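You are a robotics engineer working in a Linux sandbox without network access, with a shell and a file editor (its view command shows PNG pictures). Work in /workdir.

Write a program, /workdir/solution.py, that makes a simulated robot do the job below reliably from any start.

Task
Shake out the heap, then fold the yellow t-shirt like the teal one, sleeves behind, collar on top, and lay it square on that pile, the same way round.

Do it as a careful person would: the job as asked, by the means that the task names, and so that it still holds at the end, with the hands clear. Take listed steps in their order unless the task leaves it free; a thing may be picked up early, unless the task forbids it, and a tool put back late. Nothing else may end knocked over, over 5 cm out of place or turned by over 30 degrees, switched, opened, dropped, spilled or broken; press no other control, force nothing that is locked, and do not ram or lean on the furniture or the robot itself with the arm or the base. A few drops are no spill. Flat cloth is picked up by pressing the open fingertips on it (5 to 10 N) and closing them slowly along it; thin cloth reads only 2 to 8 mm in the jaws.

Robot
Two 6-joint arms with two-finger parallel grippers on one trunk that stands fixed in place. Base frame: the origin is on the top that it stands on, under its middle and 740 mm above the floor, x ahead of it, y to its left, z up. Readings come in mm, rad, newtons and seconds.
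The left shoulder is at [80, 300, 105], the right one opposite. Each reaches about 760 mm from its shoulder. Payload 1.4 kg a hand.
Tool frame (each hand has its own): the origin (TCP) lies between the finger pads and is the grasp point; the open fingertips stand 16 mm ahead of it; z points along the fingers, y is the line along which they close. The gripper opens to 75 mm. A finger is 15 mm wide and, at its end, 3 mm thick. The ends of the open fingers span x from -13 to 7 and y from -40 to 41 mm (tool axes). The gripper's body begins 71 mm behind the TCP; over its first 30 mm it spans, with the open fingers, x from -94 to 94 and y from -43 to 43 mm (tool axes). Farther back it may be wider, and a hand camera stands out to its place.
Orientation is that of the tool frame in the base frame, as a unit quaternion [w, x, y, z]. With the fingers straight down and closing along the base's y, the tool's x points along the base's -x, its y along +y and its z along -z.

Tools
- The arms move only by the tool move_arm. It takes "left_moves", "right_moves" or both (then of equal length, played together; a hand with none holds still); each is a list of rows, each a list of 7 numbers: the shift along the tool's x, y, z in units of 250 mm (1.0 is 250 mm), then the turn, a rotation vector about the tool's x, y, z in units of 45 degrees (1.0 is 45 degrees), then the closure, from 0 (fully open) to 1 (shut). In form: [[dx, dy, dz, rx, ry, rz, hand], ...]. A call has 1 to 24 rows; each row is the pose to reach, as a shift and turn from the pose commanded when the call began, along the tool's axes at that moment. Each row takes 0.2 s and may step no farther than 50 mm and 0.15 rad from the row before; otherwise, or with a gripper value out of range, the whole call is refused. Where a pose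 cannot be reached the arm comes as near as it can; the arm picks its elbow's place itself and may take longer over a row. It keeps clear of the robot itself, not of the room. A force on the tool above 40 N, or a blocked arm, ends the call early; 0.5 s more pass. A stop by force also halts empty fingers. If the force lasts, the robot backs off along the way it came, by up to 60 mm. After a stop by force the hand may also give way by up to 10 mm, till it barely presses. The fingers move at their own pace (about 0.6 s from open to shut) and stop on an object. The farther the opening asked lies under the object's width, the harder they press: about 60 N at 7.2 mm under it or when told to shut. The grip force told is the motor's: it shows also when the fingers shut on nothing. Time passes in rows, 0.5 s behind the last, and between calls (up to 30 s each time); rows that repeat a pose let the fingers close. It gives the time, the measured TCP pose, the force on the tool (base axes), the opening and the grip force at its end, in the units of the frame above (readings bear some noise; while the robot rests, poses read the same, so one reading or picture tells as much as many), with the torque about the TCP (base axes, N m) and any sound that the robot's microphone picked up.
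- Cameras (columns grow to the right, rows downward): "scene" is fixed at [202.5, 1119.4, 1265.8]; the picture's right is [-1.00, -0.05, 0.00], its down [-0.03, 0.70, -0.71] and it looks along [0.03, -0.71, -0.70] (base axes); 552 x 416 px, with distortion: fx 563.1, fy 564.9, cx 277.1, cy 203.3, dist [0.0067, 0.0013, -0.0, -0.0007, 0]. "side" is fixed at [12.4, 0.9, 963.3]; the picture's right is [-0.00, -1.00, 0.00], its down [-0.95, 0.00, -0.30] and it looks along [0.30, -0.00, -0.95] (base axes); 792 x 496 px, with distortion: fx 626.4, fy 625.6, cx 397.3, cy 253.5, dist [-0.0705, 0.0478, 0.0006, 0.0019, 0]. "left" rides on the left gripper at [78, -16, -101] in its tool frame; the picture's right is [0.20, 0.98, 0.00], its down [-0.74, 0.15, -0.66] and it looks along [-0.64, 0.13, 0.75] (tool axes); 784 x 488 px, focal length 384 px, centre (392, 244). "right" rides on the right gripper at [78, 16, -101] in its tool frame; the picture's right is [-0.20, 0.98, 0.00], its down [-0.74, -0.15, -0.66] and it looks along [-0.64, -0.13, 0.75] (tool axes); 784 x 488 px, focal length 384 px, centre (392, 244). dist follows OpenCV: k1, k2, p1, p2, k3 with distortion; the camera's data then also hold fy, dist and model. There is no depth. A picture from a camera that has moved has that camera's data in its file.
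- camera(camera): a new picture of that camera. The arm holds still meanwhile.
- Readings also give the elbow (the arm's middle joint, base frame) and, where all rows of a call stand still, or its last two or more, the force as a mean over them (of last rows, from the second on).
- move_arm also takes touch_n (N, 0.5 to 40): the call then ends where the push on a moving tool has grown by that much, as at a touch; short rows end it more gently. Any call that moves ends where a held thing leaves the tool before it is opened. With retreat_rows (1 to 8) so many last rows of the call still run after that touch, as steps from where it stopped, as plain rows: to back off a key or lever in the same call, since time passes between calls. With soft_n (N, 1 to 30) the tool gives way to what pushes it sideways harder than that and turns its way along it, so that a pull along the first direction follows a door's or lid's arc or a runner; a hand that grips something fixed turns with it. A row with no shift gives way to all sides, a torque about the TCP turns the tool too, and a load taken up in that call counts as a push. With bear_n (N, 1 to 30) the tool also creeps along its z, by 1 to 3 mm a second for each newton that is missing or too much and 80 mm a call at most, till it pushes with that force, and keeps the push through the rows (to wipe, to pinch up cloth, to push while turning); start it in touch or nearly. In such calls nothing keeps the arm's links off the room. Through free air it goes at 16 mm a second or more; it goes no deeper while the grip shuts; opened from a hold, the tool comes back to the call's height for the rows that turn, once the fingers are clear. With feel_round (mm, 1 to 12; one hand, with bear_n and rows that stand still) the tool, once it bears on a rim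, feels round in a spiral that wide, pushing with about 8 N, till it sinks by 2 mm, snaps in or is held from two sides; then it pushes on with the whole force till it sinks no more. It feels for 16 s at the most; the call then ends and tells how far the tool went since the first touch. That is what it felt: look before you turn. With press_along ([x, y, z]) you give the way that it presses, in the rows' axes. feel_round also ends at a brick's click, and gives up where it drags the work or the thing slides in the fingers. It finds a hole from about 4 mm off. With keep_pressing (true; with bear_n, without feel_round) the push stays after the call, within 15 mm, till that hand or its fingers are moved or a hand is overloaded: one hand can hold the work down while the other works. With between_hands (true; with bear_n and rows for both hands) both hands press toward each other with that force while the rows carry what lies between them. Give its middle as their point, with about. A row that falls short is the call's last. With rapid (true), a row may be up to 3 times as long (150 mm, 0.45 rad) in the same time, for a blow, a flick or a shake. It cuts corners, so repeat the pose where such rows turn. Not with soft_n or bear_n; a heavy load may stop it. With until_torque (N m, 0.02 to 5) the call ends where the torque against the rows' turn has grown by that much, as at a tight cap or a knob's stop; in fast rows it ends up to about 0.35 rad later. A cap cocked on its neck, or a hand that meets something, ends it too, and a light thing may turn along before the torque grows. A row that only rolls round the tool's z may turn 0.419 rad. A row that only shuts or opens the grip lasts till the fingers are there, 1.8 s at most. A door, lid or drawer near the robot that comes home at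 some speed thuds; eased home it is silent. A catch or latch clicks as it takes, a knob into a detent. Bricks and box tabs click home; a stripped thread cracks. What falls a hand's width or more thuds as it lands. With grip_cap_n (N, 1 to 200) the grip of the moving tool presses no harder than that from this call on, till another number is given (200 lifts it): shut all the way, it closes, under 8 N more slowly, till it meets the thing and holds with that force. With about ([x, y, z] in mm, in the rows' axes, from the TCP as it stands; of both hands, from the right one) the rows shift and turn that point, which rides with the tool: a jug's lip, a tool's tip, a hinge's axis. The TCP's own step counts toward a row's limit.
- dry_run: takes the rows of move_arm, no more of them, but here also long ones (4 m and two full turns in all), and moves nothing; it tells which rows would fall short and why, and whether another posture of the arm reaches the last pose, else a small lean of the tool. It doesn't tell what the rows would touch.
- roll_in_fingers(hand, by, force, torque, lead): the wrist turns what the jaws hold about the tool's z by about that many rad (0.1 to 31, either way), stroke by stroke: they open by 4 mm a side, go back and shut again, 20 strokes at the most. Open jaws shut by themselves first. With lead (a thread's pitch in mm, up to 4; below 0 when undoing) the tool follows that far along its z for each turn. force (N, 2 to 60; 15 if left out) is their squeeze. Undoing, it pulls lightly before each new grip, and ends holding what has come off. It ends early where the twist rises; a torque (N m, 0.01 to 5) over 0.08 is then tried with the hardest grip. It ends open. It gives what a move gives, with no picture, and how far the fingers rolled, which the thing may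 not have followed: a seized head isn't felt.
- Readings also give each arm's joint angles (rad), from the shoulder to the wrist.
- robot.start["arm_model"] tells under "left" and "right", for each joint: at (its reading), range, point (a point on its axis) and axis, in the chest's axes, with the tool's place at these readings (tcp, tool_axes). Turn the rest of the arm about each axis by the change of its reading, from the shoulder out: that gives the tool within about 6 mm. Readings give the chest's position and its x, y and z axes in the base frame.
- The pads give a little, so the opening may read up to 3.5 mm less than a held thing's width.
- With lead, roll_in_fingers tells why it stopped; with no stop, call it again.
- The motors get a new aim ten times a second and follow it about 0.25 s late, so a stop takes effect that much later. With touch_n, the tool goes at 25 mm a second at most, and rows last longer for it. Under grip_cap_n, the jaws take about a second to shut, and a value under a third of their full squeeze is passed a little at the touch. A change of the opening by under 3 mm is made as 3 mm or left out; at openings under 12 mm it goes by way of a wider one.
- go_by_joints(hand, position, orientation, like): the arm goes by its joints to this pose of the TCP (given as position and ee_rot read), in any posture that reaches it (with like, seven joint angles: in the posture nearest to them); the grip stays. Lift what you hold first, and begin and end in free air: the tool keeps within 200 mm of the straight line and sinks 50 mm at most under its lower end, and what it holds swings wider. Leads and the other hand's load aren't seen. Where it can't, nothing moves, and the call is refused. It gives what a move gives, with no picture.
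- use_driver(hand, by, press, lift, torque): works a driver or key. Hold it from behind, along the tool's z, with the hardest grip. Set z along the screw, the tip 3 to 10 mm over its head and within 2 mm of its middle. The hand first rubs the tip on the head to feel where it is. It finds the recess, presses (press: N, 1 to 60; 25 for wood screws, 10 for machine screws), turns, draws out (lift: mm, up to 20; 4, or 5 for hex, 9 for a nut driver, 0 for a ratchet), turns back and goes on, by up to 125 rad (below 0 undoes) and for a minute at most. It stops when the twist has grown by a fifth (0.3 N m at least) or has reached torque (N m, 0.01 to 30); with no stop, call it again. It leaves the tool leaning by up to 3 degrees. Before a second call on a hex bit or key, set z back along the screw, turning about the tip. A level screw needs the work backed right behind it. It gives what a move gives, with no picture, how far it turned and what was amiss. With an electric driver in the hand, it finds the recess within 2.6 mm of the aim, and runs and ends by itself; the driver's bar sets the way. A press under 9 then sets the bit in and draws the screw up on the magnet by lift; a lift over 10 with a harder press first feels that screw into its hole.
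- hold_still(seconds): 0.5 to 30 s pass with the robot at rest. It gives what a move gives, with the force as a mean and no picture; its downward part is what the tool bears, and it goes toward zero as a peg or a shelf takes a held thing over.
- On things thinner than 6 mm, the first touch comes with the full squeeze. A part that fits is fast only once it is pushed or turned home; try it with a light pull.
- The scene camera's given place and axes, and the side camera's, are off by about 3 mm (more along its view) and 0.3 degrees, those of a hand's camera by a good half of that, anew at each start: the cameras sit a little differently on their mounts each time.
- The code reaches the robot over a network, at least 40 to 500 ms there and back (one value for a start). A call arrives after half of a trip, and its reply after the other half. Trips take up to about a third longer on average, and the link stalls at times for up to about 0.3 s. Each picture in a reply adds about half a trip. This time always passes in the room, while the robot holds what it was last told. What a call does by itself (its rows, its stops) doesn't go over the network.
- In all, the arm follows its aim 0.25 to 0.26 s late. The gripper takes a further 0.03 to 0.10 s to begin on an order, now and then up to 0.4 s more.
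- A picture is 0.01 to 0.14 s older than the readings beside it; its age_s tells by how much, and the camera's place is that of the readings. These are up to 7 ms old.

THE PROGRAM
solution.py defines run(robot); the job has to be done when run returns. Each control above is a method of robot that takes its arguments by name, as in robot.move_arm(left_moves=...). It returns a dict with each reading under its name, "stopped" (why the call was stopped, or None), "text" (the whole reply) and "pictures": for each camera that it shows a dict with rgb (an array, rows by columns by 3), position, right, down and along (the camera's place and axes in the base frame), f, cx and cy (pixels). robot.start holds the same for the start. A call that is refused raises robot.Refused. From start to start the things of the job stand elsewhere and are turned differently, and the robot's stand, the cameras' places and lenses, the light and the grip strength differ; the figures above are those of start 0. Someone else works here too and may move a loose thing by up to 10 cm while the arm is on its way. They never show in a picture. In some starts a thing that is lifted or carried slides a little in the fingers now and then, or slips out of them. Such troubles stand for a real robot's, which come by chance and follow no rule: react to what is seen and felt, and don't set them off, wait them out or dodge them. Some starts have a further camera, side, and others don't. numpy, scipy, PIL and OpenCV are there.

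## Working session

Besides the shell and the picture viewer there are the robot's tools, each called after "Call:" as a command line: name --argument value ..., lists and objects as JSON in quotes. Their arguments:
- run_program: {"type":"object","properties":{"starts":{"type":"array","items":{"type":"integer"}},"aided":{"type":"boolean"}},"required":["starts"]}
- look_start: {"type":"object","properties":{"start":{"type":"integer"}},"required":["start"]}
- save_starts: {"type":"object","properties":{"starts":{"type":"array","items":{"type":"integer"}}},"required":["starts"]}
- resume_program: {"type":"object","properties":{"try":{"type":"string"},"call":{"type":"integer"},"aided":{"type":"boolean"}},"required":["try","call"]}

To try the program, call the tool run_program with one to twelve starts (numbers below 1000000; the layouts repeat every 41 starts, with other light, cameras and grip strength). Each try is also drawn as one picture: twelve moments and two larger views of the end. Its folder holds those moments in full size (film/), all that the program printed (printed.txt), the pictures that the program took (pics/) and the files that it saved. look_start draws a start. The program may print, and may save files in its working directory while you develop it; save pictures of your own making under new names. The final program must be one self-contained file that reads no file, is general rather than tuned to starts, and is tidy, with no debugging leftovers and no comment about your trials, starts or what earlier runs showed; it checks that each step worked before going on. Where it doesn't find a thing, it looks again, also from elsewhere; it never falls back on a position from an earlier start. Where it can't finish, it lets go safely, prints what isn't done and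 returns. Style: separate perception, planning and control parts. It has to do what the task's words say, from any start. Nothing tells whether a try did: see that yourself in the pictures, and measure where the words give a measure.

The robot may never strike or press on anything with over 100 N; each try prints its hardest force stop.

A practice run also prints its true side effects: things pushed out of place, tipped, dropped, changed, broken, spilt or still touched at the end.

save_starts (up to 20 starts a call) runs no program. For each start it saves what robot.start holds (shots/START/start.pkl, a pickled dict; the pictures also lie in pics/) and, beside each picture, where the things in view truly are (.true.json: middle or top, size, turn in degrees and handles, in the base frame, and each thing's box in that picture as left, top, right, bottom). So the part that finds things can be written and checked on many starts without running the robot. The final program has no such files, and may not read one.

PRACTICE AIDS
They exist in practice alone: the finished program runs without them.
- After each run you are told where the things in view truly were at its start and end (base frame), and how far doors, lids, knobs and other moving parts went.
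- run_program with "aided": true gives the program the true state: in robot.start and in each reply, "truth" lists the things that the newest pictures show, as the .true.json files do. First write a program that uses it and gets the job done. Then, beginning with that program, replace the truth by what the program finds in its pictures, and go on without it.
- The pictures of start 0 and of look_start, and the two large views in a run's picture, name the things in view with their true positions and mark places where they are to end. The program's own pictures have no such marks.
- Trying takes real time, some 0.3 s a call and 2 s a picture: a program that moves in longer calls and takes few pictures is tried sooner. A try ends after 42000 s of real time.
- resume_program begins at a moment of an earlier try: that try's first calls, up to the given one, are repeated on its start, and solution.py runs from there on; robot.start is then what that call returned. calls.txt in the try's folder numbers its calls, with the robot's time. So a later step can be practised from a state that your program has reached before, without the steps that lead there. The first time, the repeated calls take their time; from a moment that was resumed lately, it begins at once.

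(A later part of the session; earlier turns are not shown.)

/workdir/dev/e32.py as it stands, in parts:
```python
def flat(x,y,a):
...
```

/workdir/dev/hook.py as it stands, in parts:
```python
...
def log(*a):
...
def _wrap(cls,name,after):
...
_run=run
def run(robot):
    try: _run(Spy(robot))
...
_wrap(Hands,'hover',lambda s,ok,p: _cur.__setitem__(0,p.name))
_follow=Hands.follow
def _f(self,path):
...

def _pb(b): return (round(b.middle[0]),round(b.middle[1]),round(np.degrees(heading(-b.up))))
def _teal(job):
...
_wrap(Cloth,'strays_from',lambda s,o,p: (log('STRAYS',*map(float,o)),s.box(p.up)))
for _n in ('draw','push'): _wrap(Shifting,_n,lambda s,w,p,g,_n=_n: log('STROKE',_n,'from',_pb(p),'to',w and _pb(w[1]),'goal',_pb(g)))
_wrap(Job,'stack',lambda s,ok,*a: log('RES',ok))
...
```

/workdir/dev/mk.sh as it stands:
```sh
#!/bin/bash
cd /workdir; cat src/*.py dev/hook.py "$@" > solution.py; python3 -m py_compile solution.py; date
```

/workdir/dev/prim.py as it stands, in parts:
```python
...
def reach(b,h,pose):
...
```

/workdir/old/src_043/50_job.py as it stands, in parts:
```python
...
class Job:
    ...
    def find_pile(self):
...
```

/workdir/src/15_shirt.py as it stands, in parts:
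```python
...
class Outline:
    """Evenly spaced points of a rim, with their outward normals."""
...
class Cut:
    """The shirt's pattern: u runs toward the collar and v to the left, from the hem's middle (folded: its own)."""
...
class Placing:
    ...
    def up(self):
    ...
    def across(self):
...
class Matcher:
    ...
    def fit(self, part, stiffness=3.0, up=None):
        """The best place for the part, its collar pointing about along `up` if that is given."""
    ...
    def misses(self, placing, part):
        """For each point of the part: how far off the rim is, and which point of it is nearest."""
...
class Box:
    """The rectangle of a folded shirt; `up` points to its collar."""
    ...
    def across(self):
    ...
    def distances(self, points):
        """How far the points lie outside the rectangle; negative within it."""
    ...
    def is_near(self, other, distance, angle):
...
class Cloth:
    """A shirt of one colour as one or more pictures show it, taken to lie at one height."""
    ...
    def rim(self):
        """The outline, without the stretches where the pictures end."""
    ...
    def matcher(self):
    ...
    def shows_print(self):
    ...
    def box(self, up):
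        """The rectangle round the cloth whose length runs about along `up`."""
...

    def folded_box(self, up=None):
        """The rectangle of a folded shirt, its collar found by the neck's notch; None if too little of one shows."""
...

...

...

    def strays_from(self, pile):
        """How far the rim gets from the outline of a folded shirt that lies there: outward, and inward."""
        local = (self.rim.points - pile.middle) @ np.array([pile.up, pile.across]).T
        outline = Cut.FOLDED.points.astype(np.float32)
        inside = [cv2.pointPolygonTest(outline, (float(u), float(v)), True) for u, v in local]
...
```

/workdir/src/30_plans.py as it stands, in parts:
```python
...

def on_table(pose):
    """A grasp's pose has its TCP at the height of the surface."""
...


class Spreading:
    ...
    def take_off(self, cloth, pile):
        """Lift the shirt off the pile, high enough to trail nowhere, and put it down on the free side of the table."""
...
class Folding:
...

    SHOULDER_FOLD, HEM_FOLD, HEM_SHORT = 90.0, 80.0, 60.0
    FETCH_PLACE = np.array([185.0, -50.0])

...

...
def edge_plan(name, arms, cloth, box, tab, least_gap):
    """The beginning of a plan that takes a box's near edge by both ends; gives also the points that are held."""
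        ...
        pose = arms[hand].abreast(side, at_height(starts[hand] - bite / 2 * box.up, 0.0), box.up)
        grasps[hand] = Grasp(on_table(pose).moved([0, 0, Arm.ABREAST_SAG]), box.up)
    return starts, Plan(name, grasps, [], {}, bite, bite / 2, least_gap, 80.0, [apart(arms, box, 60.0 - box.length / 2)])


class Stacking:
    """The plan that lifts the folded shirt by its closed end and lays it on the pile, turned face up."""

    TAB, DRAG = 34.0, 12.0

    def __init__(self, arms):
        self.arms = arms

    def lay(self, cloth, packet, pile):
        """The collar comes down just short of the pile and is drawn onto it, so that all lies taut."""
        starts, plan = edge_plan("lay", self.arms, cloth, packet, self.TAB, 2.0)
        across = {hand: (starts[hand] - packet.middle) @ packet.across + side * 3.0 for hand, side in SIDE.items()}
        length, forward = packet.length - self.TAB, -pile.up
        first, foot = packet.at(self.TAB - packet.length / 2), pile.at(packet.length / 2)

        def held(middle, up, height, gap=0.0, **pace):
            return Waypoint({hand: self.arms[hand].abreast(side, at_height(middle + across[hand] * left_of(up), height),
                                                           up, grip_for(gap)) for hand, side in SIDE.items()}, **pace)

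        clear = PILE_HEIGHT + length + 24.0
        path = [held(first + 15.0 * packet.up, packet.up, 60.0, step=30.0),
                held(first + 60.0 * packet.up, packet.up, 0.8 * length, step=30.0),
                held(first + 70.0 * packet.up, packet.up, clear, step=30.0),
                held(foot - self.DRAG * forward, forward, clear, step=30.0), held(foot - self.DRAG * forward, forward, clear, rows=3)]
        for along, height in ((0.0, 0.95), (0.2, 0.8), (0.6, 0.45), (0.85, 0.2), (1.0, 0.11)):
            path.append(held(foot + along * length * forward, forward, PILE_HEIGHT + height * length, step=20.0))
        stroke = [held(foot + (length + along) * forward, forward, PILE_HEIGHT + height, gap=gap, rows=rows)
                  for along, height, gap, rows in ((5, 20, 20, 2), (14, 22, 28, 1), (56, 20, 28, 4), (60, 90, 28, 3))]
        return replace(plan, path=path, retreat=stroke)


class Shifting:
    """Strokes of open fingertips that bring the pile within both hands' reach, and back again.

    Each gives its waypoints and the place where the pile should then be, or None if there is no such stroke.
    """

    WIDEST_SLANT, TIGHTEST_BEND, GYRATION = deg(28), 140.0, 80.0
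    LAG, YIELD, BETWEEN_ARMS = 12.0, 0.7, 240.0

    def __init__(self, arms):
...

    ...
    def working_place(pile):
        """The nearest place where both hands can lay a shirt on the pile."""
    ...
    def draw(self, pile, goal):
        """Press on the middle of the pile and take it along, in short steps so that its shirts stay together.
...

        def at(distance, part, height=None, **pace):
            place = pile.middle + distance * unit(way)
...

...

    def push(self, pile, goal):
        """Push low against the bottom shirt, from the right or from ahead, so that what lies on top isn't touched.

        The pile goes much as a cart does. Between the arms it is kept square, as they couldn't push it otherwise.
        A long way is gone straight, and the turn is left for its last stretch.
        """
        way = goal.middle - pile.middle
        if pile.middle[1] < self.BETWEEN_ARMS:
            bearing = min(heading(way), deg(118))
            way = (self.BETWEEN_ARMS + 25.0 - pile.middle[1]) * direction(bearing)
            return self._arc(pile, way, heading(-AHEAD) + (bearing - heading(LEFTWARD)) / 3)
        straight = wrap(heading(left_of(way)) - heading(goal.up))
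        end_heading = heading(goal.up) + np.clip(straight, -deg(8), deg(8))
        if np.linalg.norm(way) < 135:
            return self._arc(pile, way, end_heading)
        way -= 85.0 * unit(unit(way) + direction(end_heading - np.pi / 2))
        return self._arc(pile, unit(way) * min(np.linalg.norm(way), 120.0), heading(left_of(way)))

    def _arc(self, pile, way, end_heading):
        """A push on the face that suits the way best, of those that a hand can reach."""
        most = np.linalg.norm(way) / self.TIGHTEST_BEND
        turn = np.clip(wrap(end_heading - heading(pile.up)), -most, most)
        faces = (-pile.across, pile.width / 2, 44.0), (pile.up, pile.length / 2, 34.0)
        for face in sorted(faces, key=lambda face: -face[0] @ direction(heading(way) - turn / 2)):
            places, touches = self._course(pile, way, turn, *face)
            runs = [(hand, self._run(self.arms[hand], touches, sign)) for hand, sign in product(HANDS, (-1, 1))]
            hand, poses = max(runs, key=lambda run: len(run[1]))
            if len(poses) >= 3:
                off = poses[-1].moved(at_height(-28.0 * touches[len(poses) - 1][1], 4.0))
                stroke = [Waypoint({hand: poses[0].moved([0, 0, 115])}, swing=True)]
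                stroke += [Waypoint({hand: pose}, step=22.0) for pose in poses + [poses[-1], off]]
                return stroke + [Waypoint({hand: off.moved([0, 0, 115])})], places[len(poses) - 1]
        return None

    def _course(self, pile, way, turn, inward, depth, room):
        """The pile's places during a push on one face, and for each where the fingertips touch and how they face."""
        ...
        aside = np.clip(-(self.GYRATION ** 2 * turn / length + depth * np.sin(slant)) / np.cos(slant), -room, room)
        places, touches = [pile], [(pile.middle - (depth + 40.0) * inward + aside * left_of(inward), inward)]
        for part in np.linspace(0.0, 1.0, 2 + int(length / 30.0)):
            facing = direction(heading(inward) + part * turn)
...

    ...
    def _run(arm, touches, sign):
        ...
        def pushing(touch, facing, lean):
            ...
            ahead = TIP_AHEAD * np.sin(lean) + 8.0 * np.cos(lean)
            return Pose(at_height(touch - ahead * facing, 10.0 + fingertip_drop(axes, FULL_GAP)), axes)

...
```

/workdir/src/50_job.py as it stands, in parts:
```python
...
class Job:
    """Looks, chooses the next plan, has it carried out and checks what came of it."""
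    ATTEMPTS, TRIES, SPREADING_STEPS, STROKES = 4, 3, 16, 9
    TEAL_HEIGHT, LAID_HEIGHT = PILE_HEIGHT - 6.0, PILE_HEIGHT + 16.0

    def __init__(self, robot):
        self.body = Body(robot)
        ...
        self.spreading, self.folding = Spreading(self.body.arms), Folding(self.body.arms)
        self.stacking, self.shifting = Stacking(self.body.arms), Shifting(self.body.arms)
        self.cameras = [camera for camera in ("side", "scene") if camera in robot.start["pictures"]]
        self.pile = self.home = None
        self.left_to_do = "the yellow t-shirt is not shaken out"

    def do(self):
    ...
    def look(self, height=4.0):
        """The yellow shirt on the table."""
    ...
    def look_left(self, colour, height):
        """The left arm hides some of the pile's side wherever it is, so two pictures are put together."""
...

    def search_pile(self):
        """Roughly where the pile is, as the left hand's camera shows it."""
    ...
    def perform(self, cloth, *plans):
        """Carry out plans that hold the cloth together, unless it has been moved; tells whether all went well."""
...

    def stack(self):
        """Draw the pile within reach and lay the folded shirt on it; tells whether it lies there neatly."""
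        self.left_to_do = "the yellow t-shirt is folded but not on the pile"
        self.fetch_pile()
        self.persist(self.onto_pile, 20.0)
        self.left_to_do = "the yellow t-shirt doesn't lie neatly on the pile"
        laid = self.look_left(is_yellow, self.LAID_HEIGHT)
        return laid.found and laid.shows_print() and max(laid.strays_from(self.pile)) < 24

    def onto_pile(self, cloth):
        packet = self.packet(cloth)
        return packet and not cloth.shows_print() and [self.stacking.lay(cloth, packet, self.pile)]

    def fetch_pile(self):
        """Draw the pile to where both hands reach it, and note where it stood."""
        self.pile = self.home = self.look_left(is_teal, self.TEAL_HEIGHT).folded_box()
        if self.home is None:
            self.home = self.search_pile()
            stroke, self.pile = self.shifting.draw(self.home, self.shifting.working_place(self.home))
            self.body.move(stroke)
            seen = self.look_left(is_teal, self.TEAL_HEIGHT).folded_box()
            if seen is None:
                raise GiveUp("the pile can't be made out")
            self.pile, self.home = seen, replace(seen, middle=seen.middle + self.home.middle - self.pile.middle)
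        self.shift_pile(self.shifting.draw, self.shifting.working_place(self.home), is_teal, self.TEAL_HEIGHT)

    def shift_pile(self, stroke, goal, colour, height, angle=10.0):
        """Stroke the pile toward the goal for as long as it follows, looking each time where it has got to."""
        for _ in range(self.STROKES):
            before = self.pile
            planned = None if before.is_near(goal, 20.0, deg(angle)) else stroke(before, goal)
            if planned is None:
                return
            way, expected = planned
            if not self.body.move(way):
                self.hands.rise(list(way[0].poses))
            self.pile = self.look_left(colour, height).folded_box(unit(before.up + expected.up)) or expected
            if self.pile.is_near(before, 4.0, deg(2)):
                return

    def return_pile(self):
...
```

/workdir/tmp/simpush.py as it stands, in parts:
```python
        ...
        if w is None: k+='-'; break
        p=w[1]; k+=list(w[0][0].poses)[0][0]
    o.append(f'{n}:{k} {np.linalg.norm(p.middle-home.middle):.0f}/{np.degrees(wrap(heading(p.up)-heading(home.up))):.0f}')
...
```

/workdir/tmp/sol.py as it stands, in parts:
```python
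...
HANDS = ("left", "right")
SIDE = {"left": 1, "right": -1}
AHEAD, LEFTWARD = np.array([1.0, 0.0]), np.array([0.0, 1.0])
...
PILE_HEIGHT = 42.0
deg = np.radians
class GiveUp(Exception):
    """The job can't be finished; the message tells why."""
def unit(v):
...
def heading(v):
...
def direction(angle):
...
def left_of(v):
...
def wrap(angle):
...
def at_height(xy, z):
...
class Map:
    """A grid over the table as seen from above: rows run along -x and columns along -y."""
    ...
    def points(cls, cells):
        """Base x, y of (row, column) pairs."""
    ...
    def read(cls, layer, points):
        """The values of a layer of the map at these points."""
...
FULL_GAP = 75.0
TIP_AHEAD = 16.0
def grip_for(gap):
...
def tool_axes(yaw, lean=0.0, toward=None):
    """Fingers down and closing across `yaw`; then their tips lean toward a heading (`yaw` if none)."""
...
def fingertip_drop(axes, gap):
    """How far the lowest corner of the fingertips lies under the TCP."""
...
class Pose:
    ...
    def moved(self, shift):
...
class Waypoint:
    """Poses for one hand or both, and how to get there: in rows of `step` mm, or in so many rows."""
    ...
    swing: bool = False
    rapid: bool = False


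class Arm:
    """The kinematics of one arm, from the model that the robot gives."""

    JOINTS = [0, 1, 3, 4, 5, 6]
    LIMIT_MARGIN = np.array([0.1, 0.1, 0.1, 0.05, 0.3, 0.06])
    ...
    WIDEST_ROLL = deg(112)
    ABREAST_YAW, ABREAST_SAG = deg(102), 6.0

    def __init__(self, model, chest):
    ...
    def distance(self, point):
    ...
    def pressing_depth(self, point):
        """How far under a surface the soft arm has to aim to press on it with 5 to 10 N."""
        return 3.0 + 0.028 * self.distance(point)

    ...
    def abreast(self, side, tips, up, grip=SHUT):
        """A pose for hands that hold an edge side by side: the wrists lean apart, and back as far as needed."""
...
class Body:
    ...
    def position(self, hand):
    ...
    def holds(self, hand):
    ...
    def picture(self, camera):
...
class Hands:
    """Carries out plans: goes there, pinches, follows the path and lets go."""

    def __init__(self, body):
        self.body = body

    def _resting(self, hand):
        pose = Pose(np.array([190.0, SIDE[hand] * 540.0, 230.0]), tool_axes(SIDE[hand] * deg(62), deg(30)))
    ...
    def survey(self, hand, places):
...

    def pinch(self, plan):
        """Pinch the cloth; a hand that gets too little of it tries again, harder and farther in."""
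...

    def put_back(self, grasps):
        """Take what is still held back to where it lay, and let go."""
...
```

View /workdir/tmp/a.png

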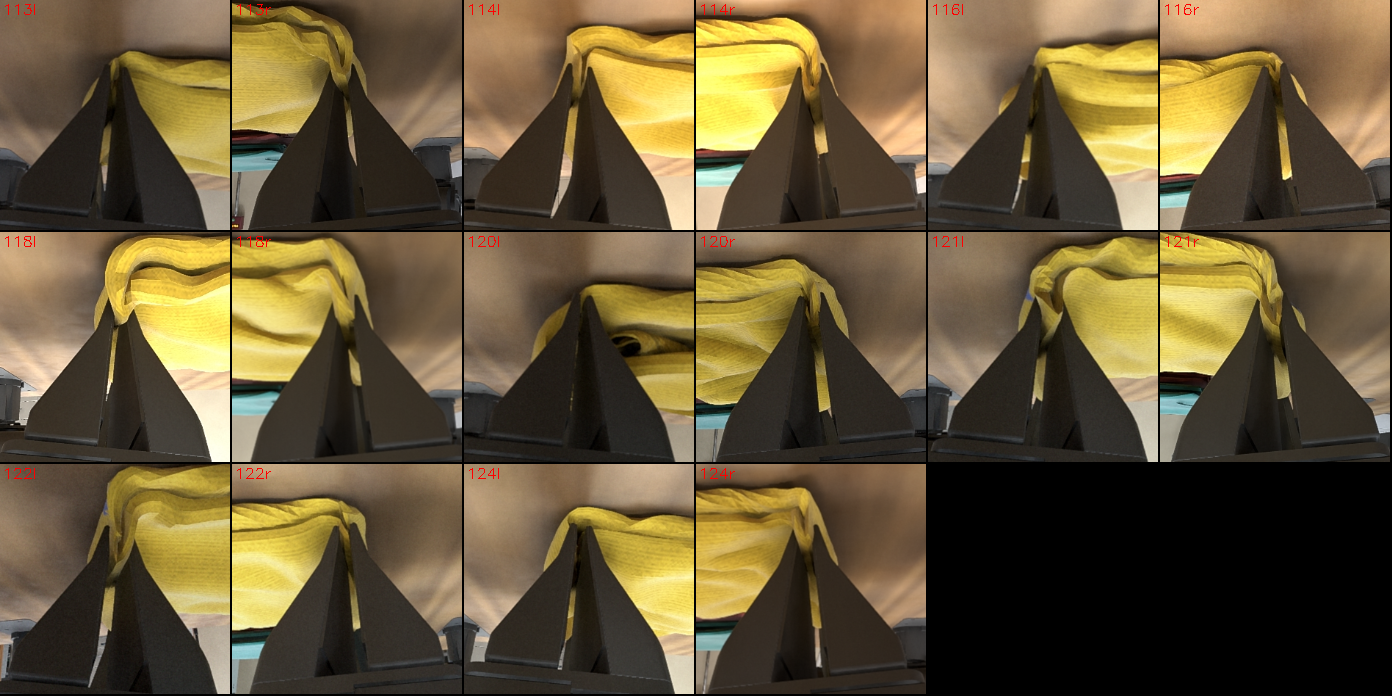

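```bash
cd /workdir && cp -r src old/src_053 && python3 - <<'EOF'
def edit(p):
    global s,path
    path=p; s=open(p).read()
def done(): open(path,'w').write(s)
def rep(a,b):
    global s
    assert s.count(a)>=1,a
    s=s.replace(a,b)
def between(a,b,new):
    global s
    i=s.index(a); j=s.index(b,i) if b else len(s); s=s[:i]+new+s[j:]

edit('src/20_arms.py')
rep("    ABREAST_YAW, ABREAST_SAG = deg(102), 6.0\n","    ABREAST_YAW = deg(102)\n")
rep("return 3.0 + 0.028 * self.distance(point)","return 0.033 * self.distance(point)")
rep('''    rapid: bool = False

''','''    rapid: bool = False

    def raised(self, lifts):
        """The same waypoint with each hand higher by its lift."""
        return replace(self, poses={hand: pose.moved([0, 0, lifts[hand]]) for hand, pose in self.poses.items()})

''')
done()

edit('src/30_plans.py')
rep("on_table(pose).moved([0, 0, Arm.ABREAST_SAG])","on_table(pose)")
rep("SHOULDER_FOLD, HEM_FOLD, HEM_SHORT = 90.0, 80.0, 60.0","SHOULDER_FOLD, HEM_FOLD, HEM_SHORT = 90.0, 83.0, 62.0")
between("class Stacking:","class Shifting:",'''class Stacking:
    """The moves that lift the folded shirt by its closed end and lay it on the pile, turned face up."""

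    TAB, DRAG = 34.0, 12.0

    def __init__(self, arms, cloth, packet):
        self.arms, self.packet, self.length = arms, packet, packet.length - self.TAB
        starts, self.plan = edge_plan("lay", arms, cloth, packet, self.TAB, 2.0)
        self.across = {hand: (starts[hand] - packet.middle) @ packet.across + 3.0 * SIDE[hand] for hand in HANDS}
        self.clear = PILE_HEIGHT + self.length + 28.0

    def _held(self, middle, up, height, gap=0.0, **pace):
        places = {hand: at_height(middle + self.across[hand] * left_of(up), height) for hand in HANDS}
        return Waypoint({hand: self.arms[hand].abreast(SIDE[hand], places[hand], up, grip_for(gap)) for hand in HANDS},
                        **pace)

    def _over(self, aim, along, height, **pace):
        """The hands so far beyond where the collar is to lie, and so high above the pile."""
        return self._held(aim.at(self.packet.length / 2 - along), -aim.up, PILE_HEIGHT + height, **pace)

    def _slope(self, aim):
        return [self._over(aim, along * self.length, height * self.length, step=20.0)
                for along, height in ((0.0, 0.95), (0.2, 0.8), (0.6, 0.45), (0.85, 0.22), (1.0, 0.13))]

    def lay(self, aim):
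        """Lift the packet till it hangs free, carry it to the pile and lower it."""
        packet = self.packet
        path = [self._held(packet.at(self.TAB - packet.length / 2 + along), packet.up, height, step=30.0)
                for along, height in ((15.0, 60.0), (60.0, 0.8 * self.length), (60.0, self.clear))]
        return replace(self.plan, path=path + self.lower(aim))

    def lower(self, aim):
        """The collar comes down just short of its place and is drawn there, so that all lies taut."""
        hanging = self._over(aim, -self.DRAG, self.clear - PILE_HEIGHT, step=30.0)
        return [hanging, replace(hanging, rows=4)] + self._slope(aim)

    def lift(self, aim):
        """Take the packet up again the way it was lowered."""
        return self._slope(aim)[-2:0:-1] + [self._over(aim, 0.2 * self.length, self.clear - PILE_HEIGHT, step=30.0)]

    def release(self, aim):
        """Open, and stroke the held end outward so that it falls flat."""
        return [self._over(aim, self.length + along, height, gap=gap, rows=rows)
                for along, height, gap, rows in ((4, 25, 20, 2), (12, 30, 28, 1), (54, 30, 28, 4), (58, 90, 28, 3))]

    @staticmethod
    def corrected(aim, seen, pile):
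        """The aim that brings a packet onto the pile, if the last aim has put it where it is seen."""
        turn = np.clip(wrap(heading(pile.up) - heading(seen.up)), -deg(10), deg(10))
        shift = np.clip(pile.middle - seen.middle, -25.0, 25.0)
        return replace(aim, middle=aim.middle + shift, up=direction(heading(aim.up) + turn))


@dataclass
class Stroke:
    """A hand feels for a surface at the pose `touch`, goes its way, and should leave the pile at `place`.

    A stroke that glides has to keep its height above that surface; any other presses on it.
    """

    hand: str
    touch: Pose
    way: list
    place: Box
    glides: bool = False


''')
rep('''
    Each gives its waypoints and the place where the pile should then be, or None if there is no such stroke.
    """
''','"""\n')
between("        def at(distance, part, height=None, **pace):","    def push(",'''        def at(distance, part, depth=2.0):
            place = pile.middle + distance * unit(way)
            yaw = arm.bearing((pile.middle + goal.middle) / 2) + (part - 0.5) * turn
            return Pose(at_height(place, PILE_HEIGHT + TIP_AHEAD - depth * arm.pressing_depth(place)), tool_axes(yaw))

        lag = self.LAG * (1 + 1.5 * max(unit(way) @ direction(arm.bearing(goal.middle)), 0.0))
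        stops = [*np.arange(0.0, -back, -20.0), *np.arange(-back, length + lag, 20.0), length + lag, length]
        steps = [Waypoint({"left": at(stop, part)}, rows=rows)
                 for stop, part in zip(stops, np.linspace(0.0, 1.0, len(stops))) for rows in (1, 3)]
        return Stroke("left", at(0, 0, 0.0), steps + [Waypoint({"left": at(length, 1, -1.0)}, rows=3)], goal)

''')
between("    def push(","    def _course(",'''    def push(self, pile, goal):
        """Push low against the bottom shirt, from the right or from ahead, so that what lies on top isn't touched.

        The pile goes much as a cart does. Between the arms it is kept square, as they couldn't push it otherwise.
        A long way is gone straight, and the turn is left for its last stretch. None if no push brings it on.
        """
        way = goal.middle - pile.middle
        straight = wrap(heading(left_of(way)) - heading(goal.up))
        end_heading = heading(goal.up) + np.clip(straight, -deg(8), deg(8))
        if pile.middle[1] < self.BETWEEN_ARMS:
            bearing = min(heading(way), deg(118))
            way = min(self.BETWEEN_ARMS + 45.0 - pile.middle[1], way[1]) * direction(bearing)
            end_heading = heading(-AHEAD) + (bearing - heading(LEFTWARD)) / 3
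        elif np.linalg.norm(way) > 135:
            way -= 85.0 * unit(unit(way) + direction(end_heading - np.pi / 2))
            way, end_heading = unit(way) * min(np.linalg.norm(way), 120.0), heading(left_of(way))
        onward = -pile.across * np.clip(way @ -pile.across, 0.0, 45.0)
        return self._arc(pile, way, end_heading) or self._arc(pile, onward, heading(pile.up))

    def _arc(self, pile, way, end_heading):
        """A push on the face that suits the way best, of those that a hand can reach."""
        most = np.linalg.norm(way) / self.TIGHTEST_BEND
        turn = np.clip(wrap(end_heading - heading(pile.up)), -most, most)
        faces = (-pile.across, pile.width / 2, 44.0), (pile.up, pile.length / 2, 34.0)
        for face in sorted(faces, key=lambda face: -face[0] @ direction(heading(way) - turn / 2)):
            places, touches = self._course(pile, way, turn, *face)
            runs = [(hand, self._run(self.arms[hand], touches, sign)) for hand, sign in product(HANDS, (-1, 1))]
            hand, poses = max(runs, key=lambda run: len(run[1]))
            if len(poses) > 3:
                off = poses[-1].moved(at_height(-28.0 * touches[len(poses) - 1][1], 0.0))
                steps = [Waypoint({hand: pose.moved([0, 0, 5.0])}, step=22.0) for pose in poses[1:] + [off]]
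                return Stroke(hand, poses[0], steps, places[len(poses) - 1], glides=True)
        return None

''')
rep('''        places, touches = [pile], [(pile.middle - (depth + 40.0) * inward + aside * left_of(inward), inward)]
''','''        places = [pile, pile]
        touches = [(pile.middle - (depth + before) * inward + aside * left_of(inward), inward) for before in (46.0, 26.0)]
''')
rep("10.0 + fingertip_drop(axes, FULL_GAP)","fingertip_drop(axes, FULL_GAP)")
done()

edit('src/40_control.py')
rep('''    def __init__(self, body):
        self.body = body
''','''    def __init__(self, body):
        self.body = body
        self.lifts = dict.fromkeys(HANDS, 0.0)
''')
between("    def pinch(self, plan):","    def put_back(",'''    def feel(self, poses):
        """Lower the fingertips till they press on a surface, and note how much higher than planned it reads."""
        depths = {h: -5.0 - self.body.arms[h].pressing_depth(pose.position) for h, pose in poses.items()}
        if not self.body.move([Waypoint(poses, rows=3).raised(dict.fromkeys(poses, 24.0)),
                               Waypoint(poses, rows=5).raised(depths)]):
            return False
        self.lifts.update({h: min(self.body.position(h)[2] - pose.position[2], 15.0) for h, pose in poses.items()})
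        return True

    def pinch(self, plan):
        """Pinch the cloth; a hand that gets too little of it tries again, harder and farther in."""
        empty = list(plan.grasps)
        for attempt in range(3):
            touch, way = self._pinch_way(plan, empty, attempt)
            if not (self.feel(touch) and self.move(way)):
                return False
            empty = [hand for hand in plan.grasps if self.body.gap(hand) < plan.least_gap]
            if not empty:
                return True
        return False

    def _pinch_way(self, plan, hands, attempt):
        """Where the open fingertips touch, and how they press on the cloth, close slowly and lift a little."""
        def at(closed, drawn, height=0.0, press=1.0 + 0.3 * attempt):
            gap, poses = plan.bite * (1 - closed), {}
            for hand in hands:
                pose, inward = plan.grasps[hand].pose, plan.grasps[hand].inward
                depth = press * self.body.arms[hand].pressing_depth(pose.position) - height
                shift = at_height((7.0 * attempt + drawn * plan.draw) * inward, fingertip_drop(pose.axes, gap) - depth)
                poses[hand] = replace(pose.moved(shift), grip=grip_for(gap))
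            return poses

        way = [at(0, 0.15, -2), at(0.3, 0.45), at(0.6, 0.8, -2), at(1, 1), at(1, 1), at(1, 1, 3), at(1, 1, 7), at(1, 1, 25)]
        return at(0, 0, press=0.0), [Waypoint(poses) for poses in way]

    def move(self, way):
        """Go along a way whose heights count from the surface that was last felt."""
        return self.body.move([waypoint.raised(self.lifts) for waypoint in way])

    def follow(self, path):
        """Go along a path; tells whether its hands still hold the cloth at the end."""
        return self.move(path) and all(self.body.holds(hand) for hand in path[-1].poses)

    def stroke(self, stroke):
        """Feel for the surface, go the stroke's way and rise."""
        hand = stroke.hand
        if (self.body.move([Waypoint({hand: stroke.touch.moved([0, 0, 115 if stroke.glides else 80])}, swing=True)])
                and self.feel({hand: stroke.touch})):
            (self._glide if stroke.glides else self.move)(stroke.way)
        self.body.move([Waypoint({hand: self.body.pose[hand].moved([0, 0, 115 if stroke.glides else 70])})])

    def _glide(self, way):
        """What the soft arm is too high or too low at one waypoint is made up for at the next."""
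        (hand,), extra = way[0].poses, 0.0
        for waypoint in way:
            if not self.move([waypoint.raised({hand: extra})]):
                return
            miss = waypoint.poses[hand].position[2] + self.lifts[hand] - self.body.position(hand)[2]
            extra = np.clip(extra + 0.7 * miss, -10.0, 10.0)

''')
done()

edit('src/15_shirt.py')
between("    def folded_box(self, up=None):","    def strays_from",'''    def folded_box(self, up=None, outline=Cut.FOLDED):
        """The rectangle of a folded shirt with this outline, or None if too little of one shows."""
        def in_view(placing):
            return Map.read(self.seen, placing.at(outline.points)) > 0.5

        def closeness(placing):
            return np.mean(np.exp(-(self.matcher.misses(placing, outline)[0][in_view(placing)] / 5.0) ** 2))

        if not self.found:
            return None
        ups = [direction(angle) for angle in deg(np.arange(0, 360, 45))] if up is None else [up]
        fits = [self.matcher.fit(outline, 12.0, up) for up in ups]
        fits = [fit for fit in fits if in_view(fit).mean() > 0.4 and fit.score > 0.4 * in_view(fit).mean()]
        best = max(fits, key=closeness, default=None)
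        return best and Box(best.origin, best.up, Cut.FOLDED_LENGTH, Cut.FOLDED_WIDTH)

    def outline_on(self, pile):
        """The rim in the pile's own axes."""
        axes = np.array([pile.up, pile.across]).T
        return Outline((self.rim.points - pile.middle) @ axes, self.rim.normals @ axes)

''')
rep('''        local = (self.rim.points - pile.middle) @ np.array([pile.up, pile.across]).T
''','''        local = self.outline_on(pile).points
''')
done()

edit('src/50_job.py')
rep('''        self.stacking, self.shifting = Stacking(self.body.arms), Shifting(self.body.arms)
''','''        self.shifting = Shifting(self.body.arms)
''')
rep('''        self.pile = self.home = None
''','''        self.pile = self.home = None
        self.pile_top = self.TEAL_TOP
''')
rep('''    TEAL_HEIGHT, LAID_HEIGHT = PILE_HEIGHT - 6.0, PILE_HEIGHT + 16.0
''','''    TEAL_HEIGHT, LAID_HEIGHT = PILE_HEIGHT - 6.0, PILE_HEIGHT + 16.0
    TEAL_TOP = is_teal, TEAL_HEIGHT, Cut.FOLDED
''')
rep('''    def search_pile(self):''','''    def find_pile(self, up=None):
        """The pile's rectangle, by the shirt that lies on top; None if too little of that shows."""
        colour, height, outline = self.pile_top
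        return self.look_left(colour, height).folded_box(up, outline)

    def search_pile(self):''')
between("    def stack(self):","def run(robot):",'''    def stack(self):
        """Draw the pile within reach and lay the folded shirt on it; tells whether it lies there neatly."""
        self.left_to_do = "the yellow t-shirt is folded but not on the pile"
        self.fetch_pile()
        for _ in range(self.TRIES):
            cloth = self.look(20.0)
            packet = self.packet(cloth)
            if packet is None or cloth.shows_print() or self.lay(cloth, packet):
                break
        self.left_to_do = "the yellow t-shirt doesn't lie neatly on the pile"
        laid = self.look_left(is_yellow, self.LAID_HEIGHT)
        if not laid.found or self.pile.distances(laid.points.mean(0)) > 0:
            return False
        self.pile_top = is_yellow, self.LAID_HEIGHT, laid.outline_on(self.pile)
        return laid.shows_print() and max(laid.strays_from(self.pile)) < 24

    def lay(self, cloth, packet):
        """Lay the packet on the pile and look before letting go; if it lies badly, lift it and aim better."""
        stacking, aim = Stacking(self.body.arms, cloth, packet), self.pile
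        if not self.perform(cloth, stacking.lay(aim)):
            return False
        for _ in range(self.TRIES):
            seen = Cloth([self.body.picture(self.cameras[0])], is_yellow, self.LAID_HEIGHT).box(self.pile.up)
            seen = replace(seen, middle=seen.at(-self.HELD_SHORT / 2))
            if seen.is_near(self.pile, 10.0, deg(5)):
                break
            way, aim = stacking.lift(aim), stacking.corrected(aim, seen, self.pile)
            if not self.hands.follow(way + stacking.lower(aim)):
                self.hands.rise(HANDS)
                return False
        return self.hands.move(stacking.release(aim))

    def fetch_pile(self):
        """Draw the pile to where both hands reach it, and note where it stood."""
        self.pile = self.home = self.find_pile()
        if self.home is None:
            self.home = self.search_pile()
            stroke = self.shifting.draw(self.home, self.shifting.working_place(self.home))
            self.hands.stroke(stroke)
            self.pile, seen = stroke.place, self.find_pile()
            if seen is None:
                raise GiveUp("the pile can't be made out")
            self.pile, self.home = seen, replace(seen, middle=seen.middle + self.home.middle - self.pile.middle)
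        self.shift_pile(self.shifting.draw, self.shifting.working_place(self.home))

    def shift_pile(self, planner, goal, angle=10.0):
        """Stroke the pile toward the goal for as long as it follows, looking each time where it has got to."""
        for _ in range(self.STROKES):
            before = self.pile
            stroke = None if before.is_near(goal, 20.0, deg(angle)) else planner(before, goal)
            if stroke is None:
                return
            self.hands.stroke(stroke)
            self.pile = self.find_pile(unit(before.up + stroke.place.up)) or stroke.place
            if self.pile.is_near(before, 4.0, deg(2)):
                return

    def return_pile(self):
        """Push the pile back to where it stood; tells whether it is there."""
        self.shift_pile(self.shifting.push, self.home, 18.0)
        return self.pile.is_near(self.home, 42.0, deg(25))

    def clear_pile(self):
        """Take a badly laid shirt off the pile, and put the pile back to make room."""
        for _ in range(3):
            cloth = self.look_left(is_yellow, PILE_HEIGHT)
            if not cloth.found or self.pile.distances(cloth.points).min() > 0:
                break
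            plan = self.spreading.take_off(cloth, self.pile)
            if plan is not None:
                self.perform(cloth, plan)
        self.pile_top = self.TEAL_TOP
        self.pile = self.find_pile(self.pile.up) or self.pile
        self.shift_pile(self.shifting.draw, self.home)
        self.home = None


''')
rep("    TEAL_TOP = is_teal","    HELD_SHORT = 22.0\n    TEAL_TOP = is_teal")
done()

edit('dev/hook.py')
rep("w and _pb(w[1])","w and (w.hand[0],)+_pb(w.place)")
between("_follow=Hands.follow","def _pb(b)","""_wrap(Hands,'feel',lambda s,ok,p: log('feel',ok,{h[0]:round(float(s.lifts[h]),1) for h in p}))
""")
done()
EOF
cat > dev/e24.py <<'EOF'
def _do(job):
    job.fetch_pile(); log('FETCHED',_pb(job.pile),_pb(job.home))
    job.return_pile(); job.hands.survey('left',[np.minimum(job.pile.middle,(400,520))]); log('TRUE',_teal(job))
Job.do=_do
Job.wind_up=lambda s: None
EOF
cat src/*.py > tmp/sol.py; sed -i 's/p=w\[1\]; k+=list(w\[0\]\[0\].poses)\[0\]\[0\]/p=w.place; k+=w.hand[0]/' tmp/simpush.py; python3 tmp/simpush.py; dev/mk.sh dev/v1.py;  EXEC="Job.lies_ready=staticmethod(lambda c,p: True); Box.measures=lambda *a:True; Cloth.shows_print=lambda s:False; Job.fold=lambda s:True" python3 dev/fake.py 19 053_start122 $(grep -B6 "^PLAN lay" runs/053_start122/log.txt | grep -o "^#[0-9]* t=None cam side" | tail -1 | tr -dc 0-9) | grep -E "PLAN|Error|Not done|RES|STROKE|BACK|line|follow" | cut -c1-140 | head -30
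```

```text
0:rll 2/8 | 1:rl 15/8 | 2:rlll 0/8 | 3:rll 4/8 | 4:rl 11/8 | 5:rlll 1/8 | 6:rll 2/8 | 7:rll 1/-7 | 8:rll 11/17 | 9:rl 7/0 | 10:rll 1/-8 | 11:rl 8/8 | 12:rl 8/8 | 13:rl 3/-8 | 14:rlll 3/10 | 15:rll 1/5 | 16:rl 2/8 | 17:rlll 5/13 | 18:rlll 2/8 | 19:rlll 0/-0 | 20:rlll 6/11 | 21:rll 9/14 | 22:rl 4/-8 | 23:rlll 3/8 | 24:rll- 9/26 | 25:rl- 25/8 | 26:rl 1/-2 | 27:rl 1/-8 | 28:rll 1/-8 | 29:rll 3/8 | 30:rl 12/8 | 31:rll 0/7 | 32:rl 16/8 | 33:rlll 0/8 | 34:rlll 3/8 | 35:rlll 3/8 | 36:rll 0/-8 | 37:rlll 0/8 | 38:rll 0/-8 | 39:rll 1/5 | 40:rll 2/8
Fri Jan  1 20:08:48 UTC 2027
Not done: the yellow t-shirt doesn't lie neatly on the pile (the attempts are used up).
PLAN lay True {'left': ([211.0, 27.0], -107, 28), 'right': ([197.0, -130.0], 97, 28)}
follow True [4, 4]
follow True [4, 4]
follow True [4, 4]
follow True [4, 4]
RES False
BACK True mid [385.0, 162.0] up -178 L 229 W 189 over 0 mid [385.0, 162.0] up -178 L 229 W 189 over 0
```

Call:
run_program --starts '[113,114,115,116,118,120,121,124,125,126,127,128]' --aided true

```text
start 113: the program ran to its end; ended at 412 s after 193 calls; force stops 0; side effects: none; picture: runs/055_start113/film.png
truly, at the start (base frame, mm): yellow t-shirt middle [333.0, -221.0, 32.0], its own corners (two of the hem, then the upper outer ends) [[254.0, -225.0, 1.0], [326.0, -216.0, 1.0], [382.0, -319.0, 1.0], [278.0, -144.0, 1.0]], the middle of its top edge [417.0, -243.0, 5.0], 20% lying open; folded teal t-shirt middle [351.0, 460.0, 31.0], turned 89.0 degrees; folded red t-shirt middle [353.0, 459.0, 10.0], turned 86.0 degrees
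truly, at the end (base frame, mm): yellow t-shirt middle [363.0, 476.0, 54.0], its own corners (two of the hem, then the upper outer ends) [[324.0, 360.0, 16.0], [278.0, 530.0, 47.0], [335.0, 475.0, 57.0], [292.0, 446.0, 59.0]], the middle of its top edge [234.0, 457.0, 43.0], 33% lying open; folded teal t-shirt middle [344.0, 467.0, 31.0], turned 100.0 degrees; folded red t-shirt middle [341.0, 454.0, 10.0], turned 98.0 degrees
The yellow t-shirt lies folded on the pile.

start 114: the program ran to its end; ended at 149 s after 68 calls; force stops 0; side effects: none; picture: runs/055_start114/film.png
truly, at the start (base frame, mm): yellow t-shirt middle [333.0, -221.0, 32.0], its own corners (two of the hem, then the upper outer ends) [[254.0, -225.0, 1.0], [326.0, -216.0, 1.0], [382.0, -319.0, 1.0], [278.0, -144.0, 1.0]], the middle of its top edge [417.0, -243.0, 5.0], 20% lying open; folded teal t-shirt middle [277.0, 357.0, 31.0], turned 96.0 degrees; folded red t-shirt middle [277.0, 351.0, 10.0], turned 93.0 degrees
truly, at the end (base frame, mm): yellow t-shirt middle [395.0, -124.0, 17.0], its own corners (two of the hem, then the upper outer ends) [[430.0, -315.0, 2.0], [421.0, -191.0, 44.0], [320.0, 102.0, 5.0], [496.0, -229.0, 6.0]], the middle of its top edge [331.0, -133.0, 13.0], 35% lying open; folded teal t-shirt middle [277.0, 357.0, 31.0], turned 96.0 degrees; folded red t-shirt middle [277.0, 351.0, 10.0], turned 93.0 degrees
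Not done: the yellow t-shirt is not shaken out (the shirt doesn't come to lie flat).

start 115: the program ran to its end; ended at 420 s after 210 calls; force stops 0; side effects: none; picture: runs/055_start115/film.png
truly, at the start (base frame, mm): yellow t-shirt middle [327.0, -139.0, 32.0], its own corners (two of the hem, then the upper outer ends) [[406.0, -135.0, 1.0], [334.0, -144.0, 1.0], [278.0, -41.0, 1.0], [382.0, -216.0, 1.0]], the middle of its top edge [243.0, -117.0, 5.0], 21% lying open; folded red t-shirt middle [205.0, 560.0, 10.0], turned 91.0 degrees; folded teal t-shirt middle [205.0, 565.0, 31.0], turned 93.0 degrees
truly, at the end (base frame, mm): yellow t-shirt middle [226.0, 580.0, 54.0], its own corners (two of the hem, then the upper outer ends) [[165.0, 465.0, 52.0], [119.0, 648.0, 46.0], [163.0, 576.0, 58.0], [196.0, 551.0, 46.0]], the middle of its top edge [112.0, 571.0, 43.0], 31% lying open; folded teal t-shirt middle [203.0, 572.0, 31.0], turned 102.0 degrees; folded red t-shirt middle [201.0, 554.0, 10.0], turned 102.0 degrees
Not done: the yellow t-shirt doesn't lie neatly on the pile (the attempts are used up).

start 116: the program ran to its end; ended at 514 s after 213 calls; force stops 0; side effects: none; picture: runs/055_start116/film.png
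truly, at the start (base frame, mm): yellow t-shirt middle [327.0, -139.0, 32.0], its own corners (two of the hem, then the upper outer ends) [[406.0, -135.0, 1.0], [334.0, -144.0, 1.0], [278.0, -41.0, 1.0], [382.0, -216.0, 1.0]], the middle of its top edge [243.0, -117.0, 5.0], 21% lying open; folded red t-shirt middle [232.0, 532.0, 10.0], turned 70.0 degrees; folded teal t-shirt middle [230.0, 536.0, 31.0], turned 73.0 degrees
truly, at the end (base frame, mm): yellow t-shirt middle [257.0, 554.0, 54.0], its own corners (two of the hem, then the upper outer ends) [[188.0, 504.0, 49.0], [167.0, 604.0, 46.0], [214.0, 595.0, 55.0], [194.0, 493.0, 65.0]], the middle of its top edge [131.0, 555.0, 43.0], 31% lying open; folded teal t-shirt middle [221.0, 544.0, 31.0], turned 98.0 degrees; folded red t-shirt middle [221.0, 527.0, 10.0], turned 97.0 degrees
Not done: the yellow t-shirt doesn't lie neatly on the pile (the attempts are used up).

start 118: the program ran to its end; ended at 441 s after 199 calls; force stops 0; side effects: none; picture: runs/055_start118/film.png
truly, at the start (base frame, mm): yellow t-shirt middle [327.0, -239.0, 32.0], its own corners (two of the hem, then the upper outer ends) [[406.0, -235.0, 1.0], [334.0, -244.0, 1.0], [278.0, -141.0, 1.0], [382.0, -316.0, 1.0]], the middle of its top edge [243.0, -217.0, 5.0], 21% lying open; folded teal t-shirt middle [297.0, 417.0, 31.0], turned 112.0 degrees; folded red t-shirt middle [300.0, 413.0, 10.0], turned 109.0 degrees
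truly, at the end (base frame, mm): yellow t-shirt middle [323.0, 450.0, 52.0], its own corners (two of the hem, then the upper outer ends) [[267.0, 345.0, 53.0], [211.0, 507.0, 14.0], [247.0, 468.0, 52.0], [284.0, 429.0, 59.0]], the middle of its top edge [221.0, 381.0, 43.0], 31% lying open; folded teal t-shirt middle [301.0, 423.0, 31.0], turned 118.0 degrees; folded red t-shirt middle [306.0, 420.0, 10.0], turned 114.0 degrees; linen press plug middle [-172.0, 500.0, 220.0], turned -90.0 degrees; iron cord middle [-226.0, 550.0, 176.0]
The yellow t-shirt lies folded on the pile.

start 120: the program ran to its end; ended at 501 s after 200 calls; force stops 0; side effects: none; picture: runs/055_start120/film.png
truly, at the start (base frame, mm): yellow t-shirt middle [333.0, -221.0, 32.0], its own corners (two of the hem, then the upper outer ends) [[254.0, -225.0, 1.0], [326.0, -216.0, 1.0], [382.0, -319.0, 1.0], [278.0, -144.0, 1.0]], the middle of its top edge [417.0, -243.0, 5.0], 20% lying open; folded teal t-shirt middle [344.0, 441.0, 31.0], turned 109.0 degrees; folded red t-shirt middle [346.0, 435.0, 10.0], turned 106.0 degrees
truly, at the end (base frame, mm): yellow t-shirt middle [360.0, 457.0, 53.0], its own corners (two of the hem, then the upper outer ends) [[300.0, 403.0, 48.0], [248.0, 530.0, 46.0], [298.0, 483.0, 56.0], [333.0, 416.0, 65.0]], the middle of its top edge [271.0, 353.0, 43.0], 33% lying open; folded teal t-shirt middle [339.0, 451.0, 31.0], turned 105.0 degrees; folded red t-shirt middle [341.0, 437.0, 10.0], turned 102.0 degrees; linen press plug middle [-172.0, 500.0, 220.0], turned -90.0 degrees; iron cord middle [-226.0, 550.0, 176.0]
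Not done: the yellow t-shirt doesn't lie neatly on the pile (the attempts are used up).

start 121: the program ran to its end; ended at 431 s after 187 calls; force stops 0; side effects: none; picture: runs/055_start121/film.png
truly, at the start (base frame, mm): yellow t-shirt middle [333.0, -221.0, 32.0], its own corners (two of the hem, then the upper outer ends) [[254.0, -225.0, 1.0], [326.0, -216.0, 1.0], [382.0, -319.0, 1.0], [278.0, -144.0, 1.0]], the middle of its top edge [417.0, -243.0, 5.0], 20% lying open; folded teal t-shirt middle [287.0, 433.0, 31.0], turned 100.0 degrees; folded red t-shirt middle [287.0, 424.0, 10.0], turned 97.0 degrees
truly, at the end (base frame, mm): yellow t-shirt middle [318.0, 448.0, 54.0], its own corners (two of the hem, then the upper outer ends) [[272.0, 317.0, 25.0], [198.0, 501.0, 47.0], [267.0, 446.0, 61.0], [274.0, 430.0, 66.0]], the middle of its top edge [208.0, 410.0, 43.0], 31% lying open; folded teal t-shirt middle [293.0, 436.0, 31.0], turned 104.0 degrees; folded red t-shirt middle [293.0, 423.0, 10.0], turned 103.0 degrees
The yellow t-shirt lies folded on the pile.

start 124: the program ran to its end; ended at 408 s after 175 calls; force stops 0; side effects: none; picture: runs/055_start124/film.png
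truly, at the start (base frame, mm): yellow t-shirt middle [333.0, -221.0, 32.0], its own corners (two of the hem, then the upper outer ends) [[254.0, -225.0, 1.0], [326.0, -216.0, 1.0], [382.0, -319.0, 1.0], [278.0, -144.0, 1.0]], the middle of its top edge [417.0, -243.0, 5.0], 20% lying open; folded teal t-shirt middle [330.0, 400.0, 31.0], turned 66.0 degrees; folded red t-shirt middle [332.0, 391.0, 10.0], turned 64.0 degrees
truly, at the end (base frame, mm): yellow t-shirt middle [400.0, 407.0, 54.0], its own corners (two of the hem, then the upper outer ends) [[296.0, 378.0, 47.0], [359.0, 480.0, 57.0], [382.0, 428.0, 54.0], [345.0, 419.0, 67.0]], the middle of its top edge [281.0, 428.0, 43.0], 29% lying open; folded teal t-shirt middle [364.0, 407.0, 31.0], turned 77.0 degrees; folded red t-shirt middle [364.0, 401.0, 10.0], turned 75.0 degrees; iron cord middle [-226.0, 550.0, 176.0]
The yellow t-shirt lies folded on the pile.

start 125: the program ran to its end; ended at 434 s after 206 calls; force stops 0; side effects: none; picture: runs/055_start125/film.png
truly, at the start (base frame, mm): yellow t-shirt middle [327.0, -139.0, 32.0], its own corners (two of the hem, then the upper outer ends) [[406.0, -135.0, 1.0], [334.0, -144.0, 1.0], [278.0, -41.0, 1.0], [382.0, -216.0, 1.0]], the middle of its top edge [243.0, -117.0, 5.0], 21% lying open; folded teal t-shirt middle [244.0, 514.0, 31.0], turned 95.0 degrees; folded red t-shirt middle [243.0, 508.0, 10.0], turned 92.0 degrees
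truly, at the end (base frame, mm): yellow t-shirt middle [267.0, 537.0, 53.0], its own corners (two of the hem, then the upper outer ends) [[214.0, 452.0, 43.0], [184.0, 604.0, 2.0], [205.0, 537.0, 63.0], [217.0, 524.0, 56.0]], the middle of its top edge [140.0, 513.0, 43.0], 32% lying open; folded teal t-shirt middle [260.0, 523.0, 31.0], turned 104.0 degrees; folded red t-shirt middle [258.0, 504.0, 10.0], turned 98.0 degrees
The yellow t-shirt lies folded on the pile.

start 126: the program ran to its end; ended at 290 s after 124 calls; force stops 0; side effects: none; picture: runs/055_start126/film.png
truly, at the start (base frame, mm): yellow t-shirt middle [333.0, -221.0, 32.0], its own corners (two of the hem, then the upper outer ends) [[254.0, -225.0, 1.0], [326.0, -216.0, 1.0], [382.0, -319.0, 1.0], [278.0, -144.0, 1.0]], the middle of its top edge [417.0, -243.0, 5.0], 20% lying open; folded teal t-shirt middle [259.0, 434.0, 31.0], turned 96.0 degrees; folded red t-shirt middle [259.0, 427.0, 10.0], turned 94.0 degrees
truly, at the end (base frame, mm): yellow t-shirt middle [329.0, -18.0, 10.0], its own corners (two of the hem, then the upper outer ends) [[112.0, -40.0, 17.0], [102.0, 27.0, 25.0], [409.0, -20.0, 24.0], [461.0, -35.0, 23.0]], the middle of its top edge [528.0, 0.0, 2.0], 50% lying open; folded teal t-shirt middle [259.0, 434.0, 31.0], turned 96.0 degrees; folded red t-shirt middle [259.0, 427.0, 10.0], turned 94.0 degrees
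Not done: the yellow t-shirt is not folded (the attempts are used up).

start 127: the program ran to its end; ended at 449 s after 175 calls; force stops 0; side effects: child pile was pushed out of place; picture: runs/055_start127/film.png
truly, at the start (base frame, mm): yellow t-shirt middle [327.0, -239.0, 32.0], its own corners (two of the hem, then the upper outer ends) [[406.0, -235.0, 1.0], [334.0, -244.0, 1.0], [278.0, -141.0, 1.0], [382.0, -316.0, 1.0]], the middle of its top edge [243.0, -217.0, 5.0], 21% lying open; folded teal t-shirt middle [299.0, 368.0, 31.0], turned 82.0 degrees; folded red t-shirt middle [301.0, 370.0, 10.0], turned 79.0 degrees
truly, at the end (base frame, mm): yellow t-shirt middle [372.0, 390.0, 56.0], its own corners (two of the hem, then the upper outer ends) [[289.0, 319.0, 45.0], [310.0, 465.0, 59.0], [348.0, 396.0, 63.0], [311.0, 391.0, 64.0]], the middle of its top edge [248.0, 379.0, 43.0], 29% lying open; folded teal t-shirt middle [349.0, 382.0, 31.0], turned 95.0 degrees; folded red t-shirt middle [351.0, 370.0, 10.0], turned 89.0 degrees
Not done: the pile is not back in its place (it can't be pushed there).

start 128: the program ran to its end; ended at 418 s after 203 calls; force stops 0; side effects: none; picture: runs/055_start128/film.png
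truly, at the start (base frame, mm): yellow t-shirt middle [333.0, -121.0, 32.0], its own corners (two of the hem, then the upper outer ends) [[254.0, -125.0, 1.0], [326.0, -116.0, 1.0], [382.0, -219.0, 1.0], [278.0, -44.0, 1.0]], the middle of its top edge [417.0, -143.0, 5.0], 20% lying open; folded red t-shirt middle [217.0, 500.0, 10.0], turned 90.0 degrees; folded teal t-shirt middle [216.0, 504.0, 31.0], turned 93.0 degrees
truly, at the end (base frame, mm): yellow t-shirt middle [254.0, 518.0, 56.0], its own corners (two of the hem, then the upper outer ends) [[181.0, 452.0, 47.0], [180.0, 564.0, 57.0], [221.0, 559.0, 65.0], [199.0, 499.0, 64.0]], the middle of its top edge [137.0, 504.0, 43.0], 27% lying open; folded teal t-shirt middle [228.0, 510.0, 31.0], turned 102.0 degrees; folded red t-shirt middle [226.0, 501.0, 10.0], turned 101.0 degrees; linen press cord middle [-246.0, 508.0, 134.0]
The yellow t-shirt lies folded on the pile.
```

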